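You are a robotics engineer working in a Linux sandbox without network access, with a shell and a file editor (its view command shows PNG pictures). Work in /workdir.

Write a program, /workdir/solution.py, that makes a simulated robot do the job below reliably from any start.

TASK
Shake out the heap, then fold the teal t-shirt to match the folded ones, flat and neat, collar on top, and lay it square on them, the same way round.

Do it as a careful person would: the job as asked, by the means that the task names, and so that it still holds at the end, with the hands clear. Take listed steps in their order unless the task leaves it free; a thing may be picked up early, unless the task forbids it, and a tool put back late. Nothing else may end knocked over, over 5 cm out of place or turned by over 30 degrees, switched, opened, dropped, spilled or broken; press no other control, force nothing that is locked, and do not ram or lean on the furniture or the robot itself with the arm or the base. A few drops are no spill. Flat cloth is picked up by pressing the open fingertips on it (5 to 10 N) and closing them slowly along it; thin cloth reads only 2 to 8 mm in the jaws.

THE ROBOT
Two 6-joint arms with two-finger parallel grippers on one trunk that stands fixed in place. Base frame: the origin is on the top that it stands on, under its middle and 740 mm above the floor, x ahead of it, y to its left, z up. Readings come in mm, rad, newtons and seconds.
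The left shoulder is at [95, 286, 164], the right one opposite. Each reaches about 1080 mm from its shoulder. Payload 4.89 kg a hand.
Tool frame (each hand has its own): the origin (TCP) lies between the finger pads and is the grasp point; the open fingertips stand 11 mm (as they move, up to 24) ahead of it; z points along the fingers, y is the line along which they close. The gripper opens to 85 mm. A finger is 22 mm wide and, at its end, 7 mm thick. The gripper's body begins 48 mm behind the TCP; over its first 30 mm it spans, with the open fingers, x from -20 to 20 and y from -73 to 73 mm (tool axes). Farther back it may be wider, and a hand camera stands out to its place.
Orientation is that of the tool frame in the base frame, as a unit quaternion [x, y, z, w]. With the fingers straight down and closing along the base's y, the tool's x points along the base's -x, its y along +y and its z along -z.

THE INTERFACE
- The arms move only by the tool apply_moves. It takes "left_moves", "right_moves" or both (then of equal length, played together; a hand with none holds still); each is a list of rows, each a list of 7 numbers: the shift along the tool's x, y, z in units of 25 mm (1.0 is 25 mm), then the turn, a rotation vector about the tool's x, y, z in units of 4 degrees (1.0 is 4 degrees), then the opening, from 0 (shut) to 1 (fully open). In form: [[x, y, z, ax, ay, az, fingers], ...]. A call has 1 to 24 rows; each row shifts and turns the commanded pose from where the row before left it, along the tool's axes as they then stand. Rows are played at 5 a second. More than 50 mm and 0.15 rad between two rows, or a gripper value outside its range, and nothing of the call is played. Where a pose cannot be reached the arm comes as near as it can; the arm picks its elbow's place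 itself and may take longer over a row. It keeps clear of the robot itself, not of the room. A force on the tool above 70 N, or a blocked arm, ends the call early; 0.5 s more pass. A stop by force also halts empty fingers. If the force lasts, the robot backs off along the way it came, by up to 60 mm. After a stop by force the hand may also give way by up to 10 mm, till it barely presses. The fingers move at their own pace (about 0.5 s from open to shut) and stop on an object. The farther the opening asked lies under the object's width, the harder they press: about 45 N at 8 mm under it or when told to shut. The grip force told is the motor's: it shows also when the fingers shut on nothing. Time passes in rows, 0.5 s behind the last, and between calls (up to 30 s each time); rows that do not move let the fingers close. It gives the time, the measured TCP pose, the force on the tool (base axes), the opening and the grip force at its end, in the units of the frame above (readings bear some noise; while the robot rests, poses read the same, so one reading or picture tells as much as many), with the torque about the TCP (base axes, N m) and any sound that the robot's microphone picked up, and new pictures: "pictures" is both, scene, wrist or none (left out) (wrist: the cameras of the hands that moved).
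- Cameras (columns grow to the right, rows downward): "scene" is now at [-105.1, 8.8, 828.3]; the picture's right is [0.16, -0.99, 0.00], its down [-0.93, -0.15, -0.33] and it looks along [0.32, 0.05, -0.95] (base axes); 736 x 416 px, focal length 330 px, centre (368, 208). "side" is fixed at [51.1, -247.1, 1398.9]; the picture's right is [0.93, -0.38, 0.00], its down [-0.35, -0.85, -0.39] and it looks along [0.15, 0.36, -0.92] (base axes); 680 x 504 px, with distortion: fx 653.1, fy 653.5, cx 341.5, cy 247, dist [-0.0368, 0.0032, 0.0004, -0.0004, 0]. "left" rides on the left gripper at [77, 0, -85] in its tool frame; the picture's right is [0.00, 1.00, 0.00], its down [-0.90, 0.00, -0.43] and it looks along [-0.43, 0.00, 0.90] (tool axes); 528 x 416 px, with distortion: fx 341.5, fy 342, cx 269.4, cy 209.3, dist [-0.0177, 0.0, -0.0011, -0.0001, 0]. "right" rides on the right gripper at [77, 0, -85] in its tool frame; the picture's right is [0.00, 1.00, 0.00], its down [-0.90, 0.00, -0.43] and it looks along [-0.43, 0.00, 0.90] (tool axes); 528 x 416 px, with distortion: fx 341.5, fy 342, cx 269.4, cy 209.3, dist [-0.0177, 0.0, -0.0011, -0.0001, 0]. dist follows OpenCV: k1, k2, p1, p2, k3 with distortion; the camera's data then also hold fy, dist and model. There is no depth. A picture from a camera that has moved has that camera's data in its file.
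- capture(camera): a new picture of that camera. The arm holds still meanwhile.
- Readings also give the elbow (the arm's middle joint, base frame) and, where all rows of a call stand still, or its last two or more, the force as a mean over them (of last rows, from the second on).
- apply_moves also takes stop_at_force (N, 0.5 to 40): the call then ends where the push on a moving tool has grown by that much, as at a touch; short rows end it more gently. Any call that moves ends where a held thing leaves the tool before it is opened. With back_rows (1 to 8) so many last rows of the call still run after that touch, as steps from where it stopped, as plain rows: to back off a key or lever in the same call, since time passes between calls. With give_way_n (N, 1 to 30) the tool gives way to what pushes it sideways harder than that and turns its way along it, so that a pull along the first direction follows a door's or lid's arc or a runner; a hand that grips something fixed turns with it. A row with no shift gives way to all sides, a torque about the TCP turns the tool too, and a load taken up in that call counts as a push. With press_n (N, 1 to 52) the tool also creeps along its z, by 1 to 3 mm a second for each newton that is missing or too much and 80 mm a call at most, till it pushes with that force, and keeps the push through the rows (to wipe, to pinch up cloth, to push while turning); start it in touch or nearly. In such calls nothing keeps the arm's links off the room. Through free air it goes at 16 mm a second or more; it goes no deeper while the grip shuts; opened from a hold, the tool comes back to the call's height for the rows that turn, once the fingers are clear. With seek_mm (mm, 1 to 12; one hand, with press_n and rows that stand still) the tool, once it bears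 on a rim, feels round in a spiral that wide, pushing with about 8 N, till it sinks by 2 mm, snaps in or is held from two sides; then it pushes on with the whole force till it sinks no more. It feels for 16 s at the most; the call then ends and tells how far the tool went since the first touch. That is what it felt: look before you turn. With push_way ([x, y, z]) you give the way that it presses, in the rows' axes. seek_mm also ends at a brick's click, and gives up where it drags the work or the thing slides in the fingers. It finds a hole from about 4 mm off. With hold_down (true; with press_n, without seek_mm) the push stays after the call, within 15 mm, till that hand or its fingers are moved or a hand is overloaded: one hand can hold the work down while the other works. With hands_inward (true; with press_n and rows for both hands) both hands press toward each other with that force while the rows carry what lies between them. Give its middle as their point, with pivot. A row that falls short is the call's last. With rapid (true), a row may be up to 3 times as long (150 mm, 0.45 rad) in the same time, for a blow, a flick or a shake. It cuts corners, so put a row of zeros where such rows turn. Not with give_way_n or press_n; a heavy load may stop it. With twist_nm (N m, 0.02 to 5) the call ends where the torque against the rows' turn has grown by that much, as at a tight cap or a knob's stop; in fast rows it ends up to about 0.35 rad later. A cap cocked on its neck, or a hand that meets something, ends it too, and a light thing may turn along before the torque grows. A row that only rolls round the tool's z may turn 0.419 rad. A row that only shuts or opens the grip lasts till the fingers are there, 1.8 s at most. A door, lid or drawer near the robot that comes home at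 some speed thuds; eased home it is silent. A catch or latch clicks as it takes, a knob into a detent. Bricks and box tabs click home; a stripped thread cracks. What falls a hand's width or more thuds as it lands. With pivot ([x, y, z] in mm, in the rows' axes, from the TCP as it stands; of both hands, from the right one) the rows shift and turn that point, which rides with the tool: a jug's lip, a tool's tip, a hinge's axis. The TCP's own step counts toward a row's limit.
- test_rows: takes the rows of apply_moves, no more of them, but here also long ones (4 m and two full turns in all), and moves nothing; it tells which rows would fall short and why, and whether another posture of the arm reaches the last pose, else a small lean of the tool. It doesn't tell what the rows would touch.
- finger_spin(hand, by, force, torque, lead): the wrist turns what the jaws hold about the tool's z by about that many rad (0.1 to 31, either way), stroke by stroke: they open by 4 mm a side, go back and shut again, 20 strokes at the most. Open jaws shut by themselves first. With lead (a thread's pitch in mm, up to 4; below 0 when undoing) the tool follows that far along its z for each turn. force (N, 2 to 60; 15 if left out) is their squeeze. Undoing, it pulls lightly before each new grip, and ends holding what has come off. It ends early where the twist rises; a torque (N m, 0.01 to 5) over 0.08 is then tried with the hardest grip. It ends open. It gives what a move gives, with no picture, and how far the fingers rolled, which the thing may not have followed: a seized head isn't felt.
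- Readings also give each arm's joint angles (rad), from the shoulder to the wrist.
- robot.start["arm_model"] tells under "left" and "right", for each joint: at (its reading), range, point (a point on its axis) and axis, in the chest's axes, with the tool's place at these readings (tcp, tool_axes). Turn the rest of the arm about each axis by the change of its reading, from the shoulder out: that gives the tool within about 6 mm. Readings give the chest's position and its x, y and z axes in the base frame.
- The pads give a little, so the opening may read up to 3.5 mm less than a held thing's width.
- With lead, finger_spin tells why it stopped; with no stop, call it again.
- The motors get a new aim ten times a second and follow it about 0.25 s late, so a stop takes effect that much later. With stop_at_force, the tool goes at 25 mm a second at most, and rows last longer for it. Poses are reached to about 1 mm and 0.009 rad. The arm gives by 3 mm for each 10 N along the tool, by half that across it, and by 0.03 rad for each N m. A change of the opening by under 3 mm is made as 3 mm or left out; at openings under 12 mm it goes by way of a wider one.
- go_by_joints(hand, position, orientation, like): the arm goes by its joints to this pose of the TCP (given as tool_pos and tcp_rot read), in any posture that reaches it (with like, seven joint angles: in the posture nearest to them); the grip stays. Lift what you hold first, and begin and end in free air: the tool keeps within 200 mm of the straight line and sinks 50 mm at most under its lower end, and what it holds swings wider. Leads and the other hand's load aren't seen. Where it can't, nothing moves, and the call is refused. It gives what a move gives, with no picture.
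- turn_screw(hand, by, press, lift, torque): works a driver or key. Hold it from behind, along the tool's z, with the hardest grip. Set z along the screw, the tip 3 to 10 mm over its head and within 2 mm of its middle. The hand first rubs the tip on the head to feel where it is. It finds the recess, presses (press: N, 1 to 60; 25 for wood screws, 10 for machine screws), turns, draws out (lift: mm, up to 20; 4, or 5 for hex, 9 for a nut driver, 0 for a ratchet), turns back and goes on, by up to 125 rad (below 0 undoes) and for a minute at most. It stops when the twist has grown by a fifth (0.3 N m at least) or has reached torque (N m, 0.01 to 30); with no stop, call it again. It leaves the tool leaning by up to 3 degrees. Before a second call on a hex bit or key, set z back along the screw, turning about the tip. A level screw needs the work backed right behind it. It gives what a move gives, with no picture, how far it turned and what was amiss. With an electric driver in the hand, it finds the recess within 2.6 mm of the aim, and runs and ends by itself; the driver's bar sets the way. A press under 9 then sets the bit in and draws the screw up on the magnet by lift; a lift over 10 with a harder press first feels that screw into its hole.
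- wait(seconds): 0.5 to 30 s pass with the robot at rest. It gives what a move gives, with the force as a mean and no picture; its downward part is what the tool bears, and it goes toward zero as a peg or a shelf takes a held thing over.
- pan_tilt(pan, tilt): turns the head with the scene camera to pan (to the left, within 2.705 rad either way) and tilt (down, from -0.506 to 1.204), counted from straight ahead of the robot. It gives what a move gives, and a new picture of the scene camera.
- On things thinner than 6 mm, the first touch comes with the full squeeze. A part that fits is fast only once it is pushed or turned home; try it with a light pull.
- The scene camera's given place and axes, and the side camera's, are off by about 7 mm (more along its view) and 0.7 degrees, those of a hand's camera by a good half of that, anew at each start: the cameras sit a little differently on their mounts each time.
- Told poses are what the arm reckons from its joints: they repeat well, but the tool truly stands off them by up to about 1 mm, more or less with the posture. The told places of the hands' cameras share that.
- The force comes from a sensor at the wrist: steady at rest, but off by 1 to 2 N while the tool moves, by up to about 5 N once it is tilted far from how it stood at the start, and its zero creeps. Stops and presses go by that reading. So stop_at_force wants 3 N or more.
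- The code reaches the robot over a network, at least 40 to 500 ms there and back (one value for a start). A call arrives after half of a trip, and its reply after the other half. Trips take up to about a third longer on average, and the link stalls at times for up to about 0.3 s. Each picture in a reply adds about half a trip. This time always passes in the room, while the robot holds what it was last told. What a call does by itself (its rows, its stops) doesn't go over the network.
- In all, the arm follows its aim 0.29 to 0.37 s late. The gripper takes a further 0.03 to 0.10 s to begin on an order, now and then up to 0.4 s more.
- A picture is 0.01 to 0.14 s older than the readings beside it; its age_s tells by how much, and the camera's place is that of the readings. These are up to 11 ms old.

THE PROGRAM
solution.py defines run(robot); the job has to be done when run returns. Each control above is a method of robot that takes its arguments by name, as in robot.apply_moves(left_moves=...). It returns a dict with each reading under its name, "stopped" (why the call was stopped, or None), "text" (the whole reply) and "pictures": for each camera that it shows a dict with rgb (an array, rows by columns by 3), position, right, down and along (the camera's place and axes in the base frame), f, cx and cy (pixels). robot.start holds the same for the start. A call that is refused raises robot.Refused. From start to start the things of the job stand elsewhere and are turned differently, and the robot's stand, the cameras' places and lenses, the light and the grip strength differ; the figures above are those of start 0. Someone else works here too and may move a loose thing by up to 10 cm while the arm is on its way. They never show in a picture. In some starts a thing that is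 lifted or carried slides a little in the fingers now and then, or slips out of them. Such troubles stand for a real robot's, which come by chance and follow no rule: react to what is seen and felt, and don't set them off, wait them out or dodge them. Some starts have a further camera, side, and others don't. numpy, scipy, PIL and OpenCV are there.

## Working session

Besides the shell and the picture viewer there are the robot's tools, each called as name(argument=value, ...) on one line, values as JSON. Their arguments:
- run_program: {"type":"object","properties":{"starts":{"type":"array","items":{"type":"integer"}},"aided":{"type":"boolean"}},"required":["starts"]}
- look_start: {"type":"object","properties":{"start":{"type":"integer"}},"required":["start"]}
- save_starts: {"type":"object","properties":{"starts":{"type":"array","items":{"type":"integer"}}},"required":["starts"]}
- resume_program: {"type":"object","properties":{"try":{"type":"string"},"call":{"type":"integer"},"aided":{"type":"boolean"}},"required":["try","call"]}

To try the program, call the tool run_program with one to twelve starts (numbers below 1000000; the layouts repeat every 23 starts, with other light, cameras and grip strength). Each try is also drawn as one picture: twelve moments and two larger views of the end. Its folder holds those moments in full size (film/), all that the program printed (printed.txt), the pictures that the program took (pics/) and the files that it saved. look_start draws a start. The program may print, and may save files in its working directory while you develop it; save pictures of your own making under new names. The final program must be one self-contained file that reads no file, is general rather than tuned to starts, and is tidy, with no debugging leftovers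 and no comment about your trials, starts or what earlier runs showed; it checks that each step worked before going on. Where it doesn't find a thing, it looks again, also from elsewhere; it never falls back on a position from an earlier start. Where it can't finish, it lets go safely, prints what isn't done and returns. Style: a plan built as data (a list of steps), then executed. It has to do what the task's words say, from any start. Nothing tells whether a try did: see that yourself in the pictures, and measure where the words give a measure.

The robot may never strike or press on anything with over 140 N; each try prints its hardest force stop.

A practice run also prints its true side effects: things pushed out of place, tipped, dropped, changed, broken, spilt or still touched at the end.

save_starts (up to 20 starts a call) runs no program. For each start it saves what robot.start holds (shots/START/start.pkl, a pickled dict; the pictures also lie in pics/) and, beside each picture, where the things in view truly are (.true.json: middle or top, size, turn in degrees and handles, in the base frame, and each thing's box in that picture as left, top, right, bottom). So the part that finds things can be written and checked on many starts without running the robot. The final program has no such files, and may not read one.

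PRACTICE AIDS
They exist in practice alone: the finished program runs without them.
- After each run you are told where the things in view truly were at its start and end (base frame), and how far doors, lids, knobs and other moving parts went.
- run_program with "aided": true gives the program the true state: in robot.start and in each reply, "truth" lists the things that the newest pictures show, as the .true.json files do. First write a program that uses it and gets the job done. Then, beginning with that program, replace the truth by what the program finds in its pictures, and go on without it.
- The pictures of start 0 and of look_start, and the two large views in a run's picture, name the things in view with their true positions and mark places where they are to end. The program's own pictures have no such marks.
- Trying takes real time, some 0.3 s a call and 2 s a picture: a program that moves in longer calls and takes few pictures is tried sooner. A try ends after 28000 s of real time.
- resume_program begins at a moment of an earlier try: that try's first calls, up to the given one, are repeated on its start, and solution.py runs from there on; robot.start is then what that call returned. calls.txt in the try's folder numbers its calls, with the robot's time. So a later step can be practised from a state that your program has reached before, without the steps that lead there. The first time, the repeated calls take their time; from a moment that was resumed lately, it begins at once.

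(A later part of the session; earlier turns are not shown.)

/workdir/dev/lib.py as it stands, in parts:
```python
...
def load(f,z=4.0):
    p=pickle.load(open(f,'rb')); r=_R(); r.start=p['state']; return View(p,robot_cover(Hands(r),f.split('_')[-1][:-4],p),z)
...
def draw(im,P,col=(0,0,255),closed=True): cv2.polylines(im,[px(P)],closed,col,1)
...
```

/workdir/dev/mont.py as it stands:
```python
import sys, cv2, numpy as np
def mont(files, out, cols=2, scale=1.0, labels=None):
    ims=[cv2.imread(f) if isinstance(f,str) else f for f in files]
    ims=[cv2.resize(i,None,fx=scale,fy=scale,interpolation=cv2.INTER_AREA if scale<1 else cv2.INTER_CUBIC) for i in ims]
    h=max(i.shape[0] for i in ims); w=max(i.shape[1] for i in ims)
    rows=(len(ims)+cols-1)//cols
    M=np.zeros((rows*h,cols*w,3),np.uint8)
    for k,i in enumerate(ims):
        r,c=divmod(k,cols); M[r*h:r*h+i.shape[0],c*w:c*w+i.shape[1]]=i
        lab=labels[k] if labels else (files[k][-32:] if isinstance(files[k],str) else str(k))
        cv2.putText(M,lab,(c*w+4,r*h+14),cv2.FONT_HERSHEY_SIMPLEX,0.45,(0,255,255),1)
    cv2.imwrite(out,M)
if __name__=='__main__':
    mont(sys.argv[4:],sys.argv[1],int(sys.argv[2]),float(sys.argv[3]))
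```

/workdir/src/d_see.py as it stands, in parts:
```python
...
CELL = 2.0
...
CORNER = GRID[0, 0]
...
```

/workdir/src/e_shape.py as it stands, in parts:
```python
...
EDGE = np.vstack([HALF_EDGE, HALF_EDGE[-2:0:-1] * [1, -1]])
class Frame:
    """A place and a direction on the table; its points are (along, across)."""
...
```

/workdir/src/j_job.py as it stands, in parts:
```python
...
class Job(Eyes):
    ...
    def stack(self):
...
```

View /workdir/dev/a.png

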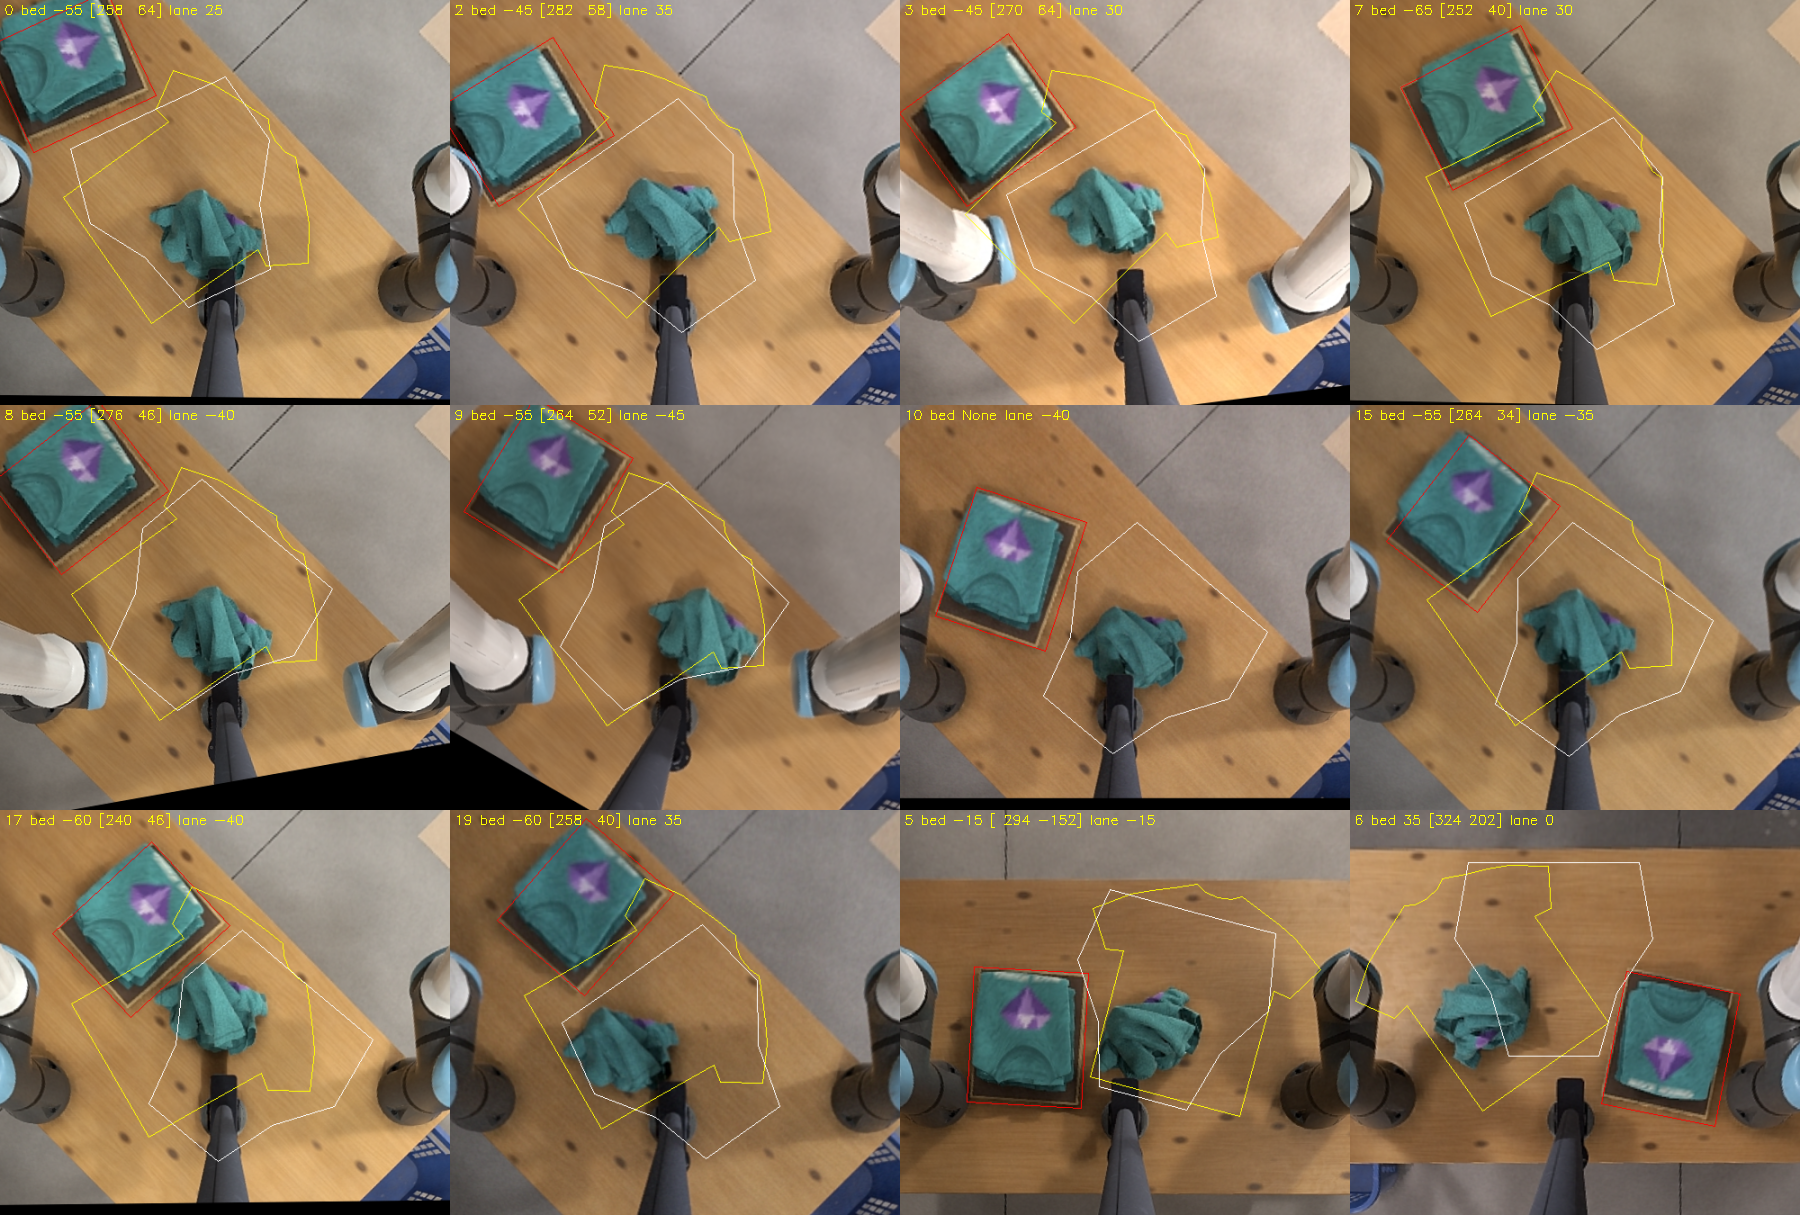

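```bash
cd /workdir; export OMP_NUM_THREADS=1; cat > dev/v5.py <<'E'
# before/after of each shoulder lay with the taut half span
exec(open('/workdir/dev/lib.py').read())
import os,re
cols,scale=int(sys.argv[1]),float(sys.argv[2]); ims=[];labs=[]; HALF=300
def fr(t): return None if t is None else Frame(t[:2],t[2])
items=[]
for pat in sys.argv[3:]:
  for d in sorted(glob.glob('/workdir/runs/'+pat)):
    log=open(d+'/log.txt').read().splitlines(); half=None; last=None; taut=''
    for k,l in enumerate(log):
        if re.match(r'#\d+ .*hang<lay_flat',l) and 'STOP' in l: taut='T'
        if l.strip().startswith('hang ') and 'lay_flat' in log[k-1]: half=int(l.split()[1])
        if l.startswith('!!'): half=None; taut=''
        m=re.match(r'#(\d+) t=\S+ real=\d+ cpu=\d+ (left|right) (\S*)',l)
        if m and half and 'check_flat' in m[3]: items.append((half,taut,d,int(m[1]),m[2])); half=None; taut=''
for half,taut,d,n,cam in sorted(items):
    f=d+'/p%03d_%s.pkl'%(n,cam); p=pickle.load(open(f,'rb')); C=fr(p['frames']['bed']); v=load(f,4.); im=v.rgb[...,::-1].copy(); draw(im,C(EDGE),(0,255,255))
    a=np.arange(HALF,-HALF,-2/scale); c=((C(np.stack(np.meshgrid(a,a,indexing='ij'),-1))-CORNER)/CELL).astype(np.float32)
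    ims.append(cv2.remap(im,c[...,1],c[...,0],cv2.INTER_AREA)); labs.append('%s#%d h%d%s'%(d.split('start')[1],n,half,taut))
mont(ims,'/workdir/dev/a.png',cols,1,labs)
E
python3 dev/v5.py 9 0.66 '01[5-7]_*'
```

```text
(no output)
```

View /workdir/dev/a.png

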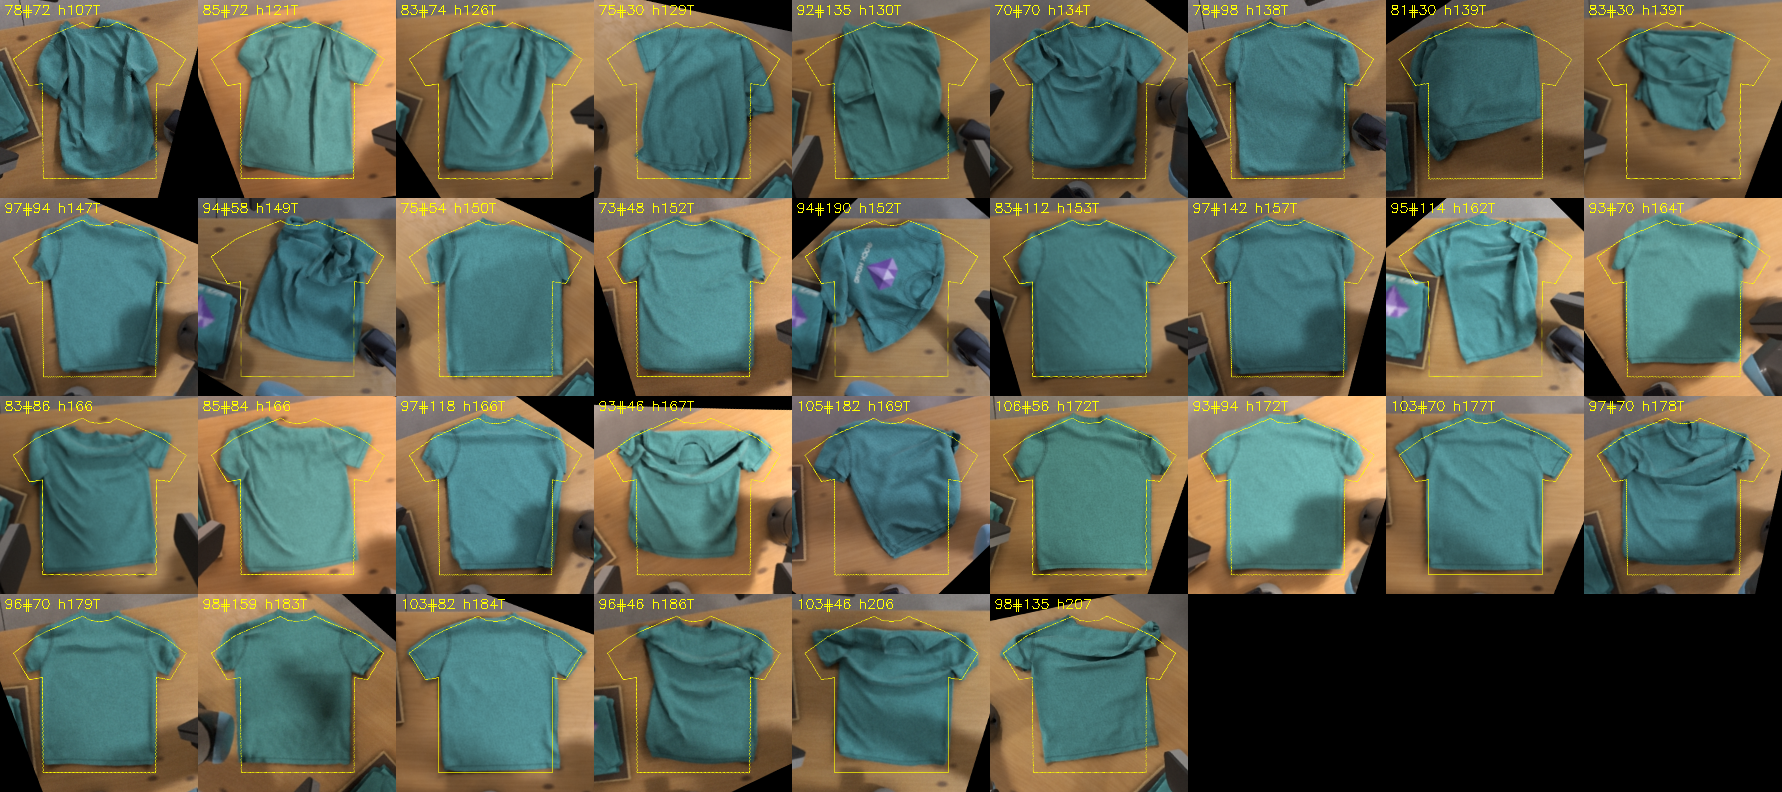

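```bash
cd /workdir; export OMP_NUM_THREADS=1; cat /tmp/q8.py; python3 /tmp/q8.py 2>&1 | tail -40; ROW=1 HALF=280 python3 dev/v2.py 7 0.9 'see<(fold|stack)|check_stack' 017_start93 017_start96 017_start97 017_start98 017_start103 017_start106
```

```text
exec(open('/workdir/dev/lib.py').read())
last=None
for f in sorted(glob.glob('/workdir/runs/017_start105/p[0-9]*.pkl')):
    p=pickle.load(open(f,'rb')); T=p['state'].get('truth') or []
    t=[t for t in (T if isinstance(T,list) else T['things']) if t['name']=='folded teal t-shirt']
    if t and t[0].get('centre')!=last: last=t[0].get('centre'); print(f[-18:],t[0])
for n in (93,96,97,98,103,106):
    rows=[]
    for f in sorted(glob.glob(f'/workdir/runs/017_start{n}/p[0-9]*.pkl')):
        p=pickle.load(open(f,'rb')); nm='<'.join(p['names'])
        if not ('see<check_flat' in nm or 'see<fold' in nm or 'see<stack' in nm): continue
        T=p['state'].get('truth') or []; t=[t for t in (T if isinstance(T,list) else T['things']) if t['name']=='teal t-shirt'][0]
        if 'check_flat' in nm: rows=[]
        rows.append((f,p,t))
    t=rows[0][2]; C=np.array(t['own_corners'])[:,:2]; N=np.array(t['neck'])[:2]; H=C[:2].mean(0); F=Frame(H+240*unit(N-H),bearing(N-H))
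    print(n,'len',norm(N-H).round())
    for f,p,t in rows:
        v=load(f,8.); m=max(blobs(solid(v)),key=lambda b:area(b&(norm(GRID-F([100,0]))<200))); L=F.local(outline(m)); S=p['frames']['shirt']; S=Frame(S[:2],S[2])
        ed=[]
        for a in (170,60,-80,-200):
            s=L[abs(L[:,0]-a)<8,1]; ed.append('%4.0f/%4.0f'%(s.max(),s.min()) if len(s) else '    -    ')
        print('  ',f[-14:-4].ljust(11),'neck',F.local(t['neck']).round(),'hem',F.local(np.array(t['own_corners'])[:2]).round().tolist(),'edges',' '.join(ed),'frame top/bottom',F.local(S([[200,0],[-220,0]]))[:,1].round(),'ends',L[:,0].max().round(),L[:,0].min().round())
t105/p004_left.pkl {'name': 'folded teal t-shirt', 'centre': [359.0, 317.0, 40.0], 'size': [215.0, 244.0, 21.0], 'yaw': 79.0, 'tilt': 0, 'foot_top_z': [30.0, 50.0]}
105/p030_right.pkl {'name': 'folded teal t-shirt', 'centre': [361.0, 338.0, 40.0], 'size': [215.0, 244.0, 21.0], 'yaw': 91.0, 'tilt': 0, 'foot_top_z': [30.0, 50.0]}
93 len 464.0
   p094_right  neck [224.   0.] hem [[-241.0, -167.0], [-239.0, 167.0]] edges  188/-175  233/-216  181/-167  180/-169 frame top/bottom [ 1. -3.] ends 218.0 -246.0
   p102_right  neck [229.  -6.] hem [[-242.0, -61.0], [-240.0, 163.0]] edges  176/ -85  217/ -91  168/-103  168/-110 frame top/bottom [14.  9.] ends 222.0 -247.0
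   p110_right  neck [226.  -8.] hem [[-249.0, -45.0], [-231.0, 60.0]] edges  128/ -97  123/ -96  117/-100  110/-103 frame top/bottom [23. -5.] ends 230.0 -247.0
   p120_right  neck [223. -23.] hem [[222.0, -25.0], [190.0, 80.0]] edges  137/-102  148/ -83     -         -     frame top/bottom [18.  2.] ends 235.0 -6.0
96 len 459.0
   p070_right  neck [219.  -0.] hem [[-238.0, -165.0], [-242.0, 165.0]] edges  176/-186  220/-226  176/-171  170/-173 frame top/bottom [-1. -3.] ends 222.0 -242.0
   p078_right  neck [221.   3.] hem [[-240.0, -57.0], [-253.0, 148.0]] edges  176/-102  218/-102  167/-111  160/-110 frame top/bottom [8. 2.] ends 227.0 -249.0
   /p086_left  neck [222.   1.] hem [[-243.0, -46.0], [-248.0, 68.0]] edges  110/-112  111/-110  111/-114  110/-108 frame top/bottom [ 5. -6.] ends 234.0 -250.0
   /p096_left  neck [210.   6.] hem [[222.0, -59.0], [218.0, 74.0]] edges  124/-110  123/-107     -         -     frame top/bottom [-1. -0.] ends 224.0 -24.0
   /p105_left  neck [225.  12.] hem [[231.0, -53.0], [227.0, 80.0]] edges  128/-109  122/-110     -         -     frame top/bottom [-1. -0.] ends 241.0 -8.0
97 len 454.0
   p142_right  neck [214.   0.] hem [[-243.0, -157.0], [-237.0, 157.0]] edges  197/-171  216/-193  187/-166  183/-163 frame top/bottom [-3. 16.] ends 223.0 -249.0
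   p150_right  neck [224.  -0.] hem [[-243.0, -60.0], [-240.0, 147.0]] edges  190/ -91  213/ -94  177/-103  172/-102 frame top/bottom [18. 13.] ends 228.0 -255.0
   /p158_left  neck [221.   3.] hem [[-246.0, -63.0], [-231.0, 80.0]] edges  131/ -93  135/ -95  132/-102  128/-105 frame top/bottom [14.  3.] ends 234.0 -253.0
   /p168_left  neck [215. -12.] hem [[221.0, -66.0], [223.0, 101.0]] edges  147/-103  154/ -96     -         -     frame top/bottom [22. 11.] ends 234.0 -10.0
98 len 460.0
   /p161_left  neck [220.   0.] hem [[-242.0, -167.0], [-238.0, 167.0]] edges     -      230/-151  183/-136  179/-124 frame top/bottom [-2. -1.] ends 157.0 -243.0
   /p169_left  neck [219.  -2.] hem [[-244.0, -56.0], [-246.0, 150.0]] edges  200/-100  211/-106  163/-114  154/-115 frame top/bottom [15.  9.] ends 236.0 -240.0
   /p177_left  neck [221.  -7.] hem [[-245.0, -45.0], [-237.0, 60.0]] edges  110/ -97  111/-101  116/-103  110/-101 frame top/bottom [  3. -10.] ends 225.0 -254.0
   /p187_left  neck [220.  -3.] hem [[202.0, -40.0], [201.0, 64.0]] edges  110/-104  106/-115     -         -     frame top/bottom [6. 6.] ends 226.0 -28.0
103 len 450.0
   p082_right  neck [210.   0.] hem [[-245.0, -172.0], [-235.0, 172.0]] edges  202/-196  240/-247  175/-179  174/-177 frame top/bottom [ 0. 14.] ends 218.0 -252.0
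   p090_right  neck [212.  -8.] hem [[-246.0, -54.0], [-237.0, 158.0]] edges  189/-121  224/-120  161/-123  161/-121 frame top/bottom [1. 4.] ends 221.0 -257.0
   /p098_left  neck [210. -12.] hem [[-250.0, -39.0], [-243.0, 53.0]] edges   95/-119  100/-114  105/-109  105/-103 frame top/bottom [-16. -15.] ends 218.0 -260.0
   /p108_left  neck [208. -11.] hem [[197.0, -65.0], [200.0, 36.0]] edges   99/-128  102/-122     -         -     frame top/bottom [-12.   4.] ends 212.0 -33.0
106 len 464.0
   p056_right  neck [224.   0.] hem [[-243.0, -173.0], [-237.0, 173.0]] edges  191/-159  233/-232  174/-173  172/-171 frame top/bottom [ 7. 16.] ends 227.0 -245.0
   p064_right  neck [225.  -6.] hem [[-240.0, -70.0], [-245.0, 154.0]] edges  185/-117  223/-111  160/-119  154/-118 frame top/bottom [3. 3.] ends 231.0 -246.0
   /p072_left  neck [227.   0.] hem [[-240.0, -62.0], [-238.0, 57.0]] edges  106/-108  101/-104  106/-107  104/-103 frame top/bottom [ -5. -14.] ends 232.0 -242.0
   p082_right  neck [220.   6.] hem [[221.0, -59.0], [221.0, 59.0]] edges  106/-115  101/-114     -         -     frame top/bottom [-2.  0.] ends 223.0 -17.0
```

View /workdir/dev/a.png

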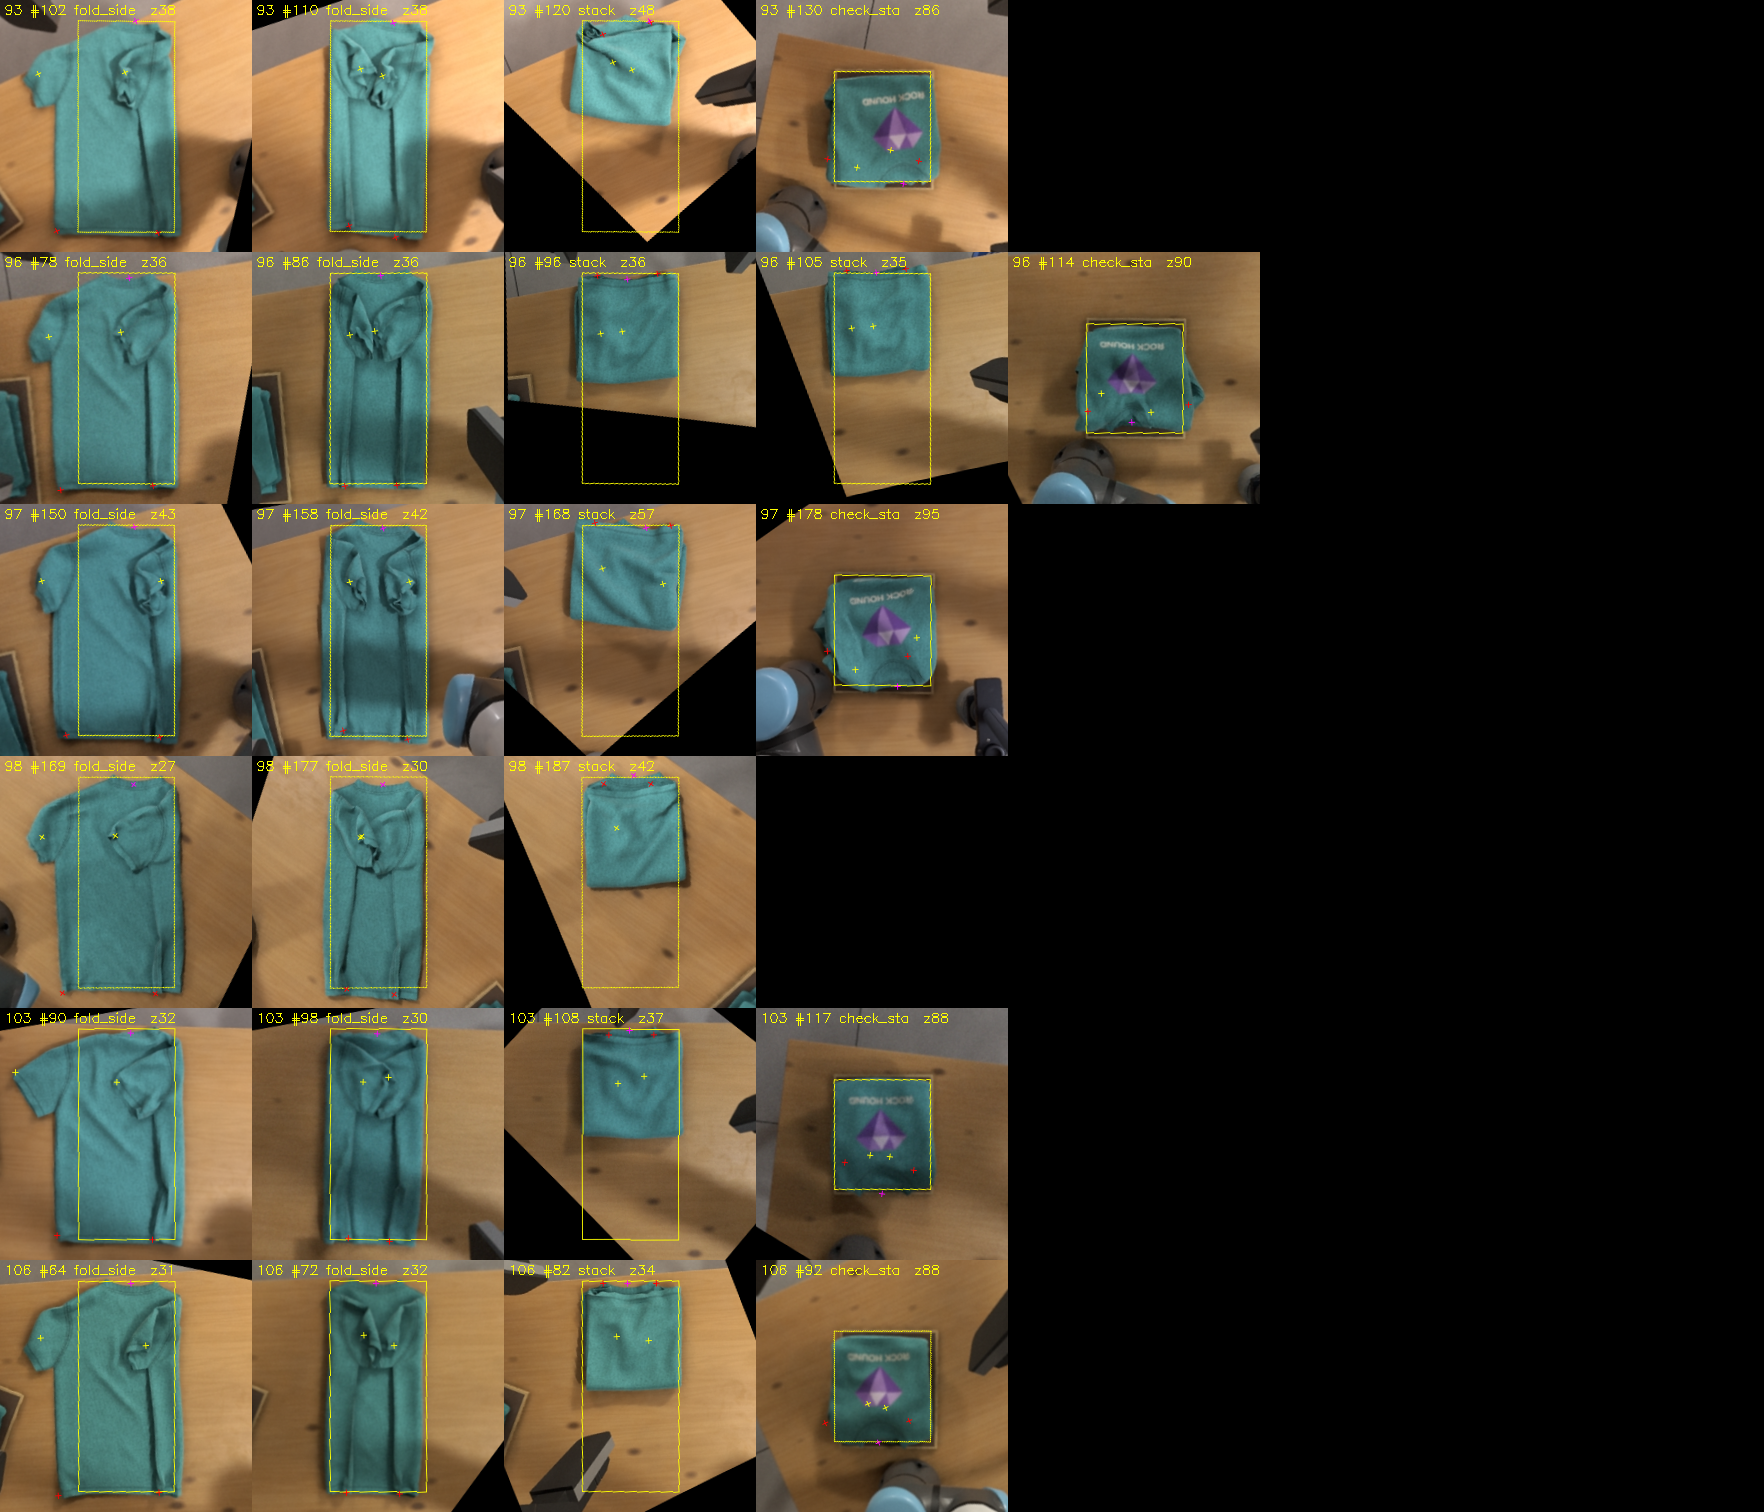

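```bash
cd /workdir; for n in 93 96 97 98 103 106; do echo == $n; grep -E "pinch<stack" runs/017_start$n/log.txt | grep -v travel | cut -c1-160; done; awk '/^#5[4-9] |^#6[0-4] |^#8[0-9] |^#9[0-3] /' runs/017_start106/log.txt | cut -c1-170; sed -n '54,58p;80,84p' runs/017_start106/calls.txt | cut -c1-150; grep -E "choose_|measure_pile " runs/017_start106/log.txt; cat /tmp/q7.py
```

```text
== 93
#122 t=295.4 real=2296 cpu=37  pinch<stack | l [348, -103, 21] F[0.2, -0.6, 0.9] w38.1 | r [265, -239, 22] F[-0.1, -0.2, 0.8] w38.4
#123 t=298.5 real=2351 cpu=37  pinch<stack | l [348, -103, 13] F[-0.7, 0.8, 6.3] w3.9 | r [266, -239, 16] F[0.0, 0.4, 5.9] w5.6
== 96
#98 t=219.3 real=1690 cpu=24  pinch<stack | l [381, 20, 22] F[0.3, -0.5, 1.1] w37.6 | r [356, -138, 22] F[0.5, -0.5, -0.1] w37.6
#99 t=223.2 real=1777 cpu=24  pinch<stack | l [382, 20, 13] F[-1.1, 0.3, 5.6] w0.8 | r [355, -137, 11] F[-0.9, -0.2, 5.6] w2.0
#107 t=235.6 real=1832 cpu=26  pinch<stack | l [395, 14, 22] F[-0.1, -0.3, 0.5] w38.0 | r [374, -144, 23] F[0.2, -0.6, -0.1] w38.4
#108 t=239.1 real=1893 cpu=26  pinch<stack | l [394, 15, 12] F[-0.8, -0.3, 5.6] w1.2 | r [375, -143, 12] F[0.7, -0.6, 6.9] w2.0
== 97
#170 t=457.2 real=2937 cpu=44  pinch<stack | l [343, -79, 22] F[0.2, -0.1, 0.2] w37.4 | r [284, -227, 22] F[-0.2, -0.5, 1.3] w38.1
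#171 t=461.4 real=2985 cpu=44  pinch<stack | l [344, -78, 11] F[0.9, 1.9, 7.4] w3.8 | r [285, -226, 17] F[-0.2, 0.1, 5.9] w7.7
== 98
#189 t=508.4 real=3760 cpu=52  pinch<stack | l [396, 134, 22] F[1.0, -1.3, -0.5] w37.7 | r [295, 259, 22] F[0.1, 0.2, 0.9] w38.1
#190 t=512.5 real=3794 cpu=52  pinch<stack | l [393, 138, 18] F[1.9, -2.8, 5.3] w1.5 | r [294, 266, 13] F[0.0, -1.4, 6.5] w0.0
== 103
#110 t=285.4 real=1977 cpu=27  pinch<stack | l [346, 45, 22] F[-0.4, 0.6, 0.1] w38.4 | r [345, -115, 21] F[0.0, 0.3, 0.4] w38.1
#111 t=289.1 real=2023 cpu=27  pinch<stack | l [346, 44, 14] F[-0.5, -0.1, 4.9] w4.5 | r [345, -115, 15] F[0.1, 0.6, 6.3] w6.1
== 106
#84 t=233.6 real=1648 cpu=27  pinch<stack | l [391, 32, 22] F[0.5, 1.0, 0.1] w38.4 | r [384, -126, 22] F[-0.5, 0.4, 1.4] w38.4
#85 t=237.4 real=1701 cpu=28  pinch<stack | l [392, 32, 14] F[-1.4, 0.3, 6.9] w4.0 | r [385, -126, 17] F[0.1, 0.9, 5.6] w4.0
#54 t=161.2 real=1149 cpu=23  put<lay<lay_flat | l [590, 122, 79] F[1.0, -0.6, 0.4] w34.4 | r [561, -210, 79] F[-1.8, -0.1, 1.0] w33.9
#55 t=163.8 real=1151 cpu=23  travel<look<see<check_flat | l [500, 470, 278] F[0.5, -0.1, -0.1] w85.1 | r [377, -23, 525] F[0.6, -0.1, 0.2] w84.8
#56 t=163.8 real=1152 cpu=23 right look<see<check_flat
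#57 t=168.2 real=1156 cpu=24  travel<pinch<fold_side | l [149, -186, 45] F[0.2, 0.1, -0.2] w42.4 | r [448, -267, 46] F[0.2, 0.3, 0.7] w41.6
#58 t=169.4 real=1161 cpu=24  pinch<fold_side | l [147, -186, 6] F[-0.2, -0.1, 0.9] w42.4 | r [452, -268, 6] F[0.0, 0.2, 1.0] w41.6
#59 t=171.5 real=1188 cpu=24  pinch<fold_side | l [147, -186, 6] F[1.0, -0.4, 7.5] w4.0 | r [452, -267, 6] F[0.6, 0.2, 5.6] w4.0
#60 t=175.7 real=1272 cpu=24  put<fold_side | l [152, -97, 13] F[1.0, -0.4, 0.4] w3.5 | r [465, -55, 14] F[-0.4, -0.5, 0.4] w4.0
#61 t=177.1 real=1290 cpu=24  grip<put<fold_side | l [152, -96, 14] F[1.2, -0.3, 2.3] w33.9 | r [465, -55, 14] F[0.0, -0.6, 1.9] w33.9
#62 t=178.7 real=1304 cpu=24  put<fold_side | l [154, -71, 80] F[1.3, 0.2, -0.6] w33.6 | r [467, -29, 81] F[-0.6, -0.7, -0.5] w33.9
#63 t=182.5 real=1307 cpu=24  travel<look<see<fold_side | l [498, 470, 279] F[0.4, 0.2, 0.3] w85.1 | r [403, 26, 550] F[0.5, 0.1, 0.0] w85.1
#64 t=182.5 real=1308 cpu=24 right look<see<fold_side
#80 t=222.3 real=1623 cpu=26 left look<measure_pile<stack
#81 t=226.3 real=1627 cpu=26  travel<look<see<stack | l [500, 470, 279] F[-0.4, 0.0, -0.2] w85.1 | r [497, -28, 392] F[0.3, -0.3, 0.3] w85.1
#82 t=226.3 real=1628 cpu=26 right look<see<stack
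#83 t=231.4 real=1634 cpu=27  travel<pinch<stack | l [392, 35, 63] F[0.0, 0.3, 0.5] w38.4 | r [384, -125, 62] F[0.2, -0.4, 0.4] w38.4
#84 t=233.6 real=1648 cpu=27  pinch<stack | l [391, 32, 22] F[0.5, 1.0, 0.1] w38.4 | r [384, -126, 22] F[-0.5, 0.4, 1.4] w38.4
#85 t=237.4 real=1701 cpu=28  pinch<stack | l [392, 32, 14] F[-1.4, 0.3, 6.9] w4.0 | r [385, -126, 17] F[0.1, 0.9, 5.6] w4.0
#86 t=243.3 real=1797 cpu=28  stack | l [263, 436, 333] F[0.8, -0.6, 0.2] w3.2 | r [204, 290, 330] F[-0.5, 0.3, 1.8] w3.2
#87 t=245.1 real=1815 cpu=28  stack | l [226, 494, 335] F[0.9, -1.3, -0.1] w3.2 | r [161, 348, 335] F[-0.4, 0.5, 2.0] w3.2
#88 t=249.4 real=1871 cpu=28  put<stack | l [439, 398, 69] F[-0.2, -0.6, 2.2] w3.2 | r [372, 252, 69] F[-2.6, 1.1, 3.3] w3.2
#89 t=250.8 real=1885 cpu=28  grip<put<stack | l [438, 398, 69] F[0.4, -0.5, 1.9] w33.9 | r [372, 253, 68] F[-1.6, 0.4, 2.4] w34.4
#90 t=252.4 real=1899 cpu=28  put<stack | l [461, 389, 133] F[0.7, -0.8, 1.1] w34.4 | r [395, 242, 133] F[-1.4, -0.1, 1.3] w34.4
#91 t=255.3 real=1902 cpu=28  travel<look<check_stack | l [256, 262, 599] F[0.9, 0.5, 1.1] w84.8 | r [502, -470, 276] F[0.3, 1.0, 0.6] w85.1
#92 t=255.3 real=1904 cpu=28 left look<check_stack
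#93 t=258.9 real=1907 cpu=28  travel<clear | l [500, 471, 279] F[0.3, 0.4, 0.0] w84.8 | r [499, -471, 278] F[0.6, 0.1, 0.4] w85.1
54 161.2 s apply_moves
55 163.8 s apply_moves
56 164.2 s capture
57 168.2 s apply_moves
58 169.4 s apply_moves
80 222.7 s capture
81 226.3 s apply_moves
82 226.7 s capture
83 231.4 s apply_moves
84 233.6 s apply_moves
     measure_pile ([312.0, 372.0], np.float64(335.9))
     choose_lane (array([360.,  10.]), -10)
     choose_bed (array([372., -26.]), -5)
     measure_pile ([310.0, 369.0], np.float64(335.7))
exec(open('/workdir/dev/lib.py').read())
import os
ims=[];labs=[]
for n in (93,96,97,103,106):
    fs=[f for f in sorted(glob.glob(f'/workdir/runs/017_start{n}/p[0-9]*.pkl'))]
    f=fs[-1]; p=pickle.load(open(f,'rb')); G=pile_of(n); v=load(f,70.); im=v.rgb[...,::-1].copy(); 
    a=np.arange(180,-180,-1.); c=((G(np.stack(np.meshgrid(a,a,indexing='ij'),-1))-CORNER)/CELL).astype(np.float32)
    P=G(np.stack(np.meshgrid(a,a,indexing='ij'),-1)); pix=project(p,np.dstack([P,np.full(P.shape[:2],65.)])).astype(np.float32)
    im=cv2.remap(p['rgb'][...,::-1],pix,None,cv2.INTER_CUBIC); cv2.rectangle(im,(180-107,180-122),(180+107,180+122),(0,255,255),1)
    T=p['state']['truth']; t=[t for t in (T if isinstance(T,list) else T['things']) if t['name']=='teal t-shirt'][0]
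    print(n,{k:v for k,v in t.items() if k not in('box',)}); print('   local',[np.r_[G.local(np.array(c)),c[2]].round().tolist() for c in t['own_corners']+[t['neck']]], 'meas',np.round(G.local(np.array(p['pile'][:2]))), np.degrees(wrap(p['pile'][2]-G.angle)).round(1))
    ims.append(im); labs.append(str(n))
mont(ims,'/workdir/dev/a.png',5,1,labs)
```

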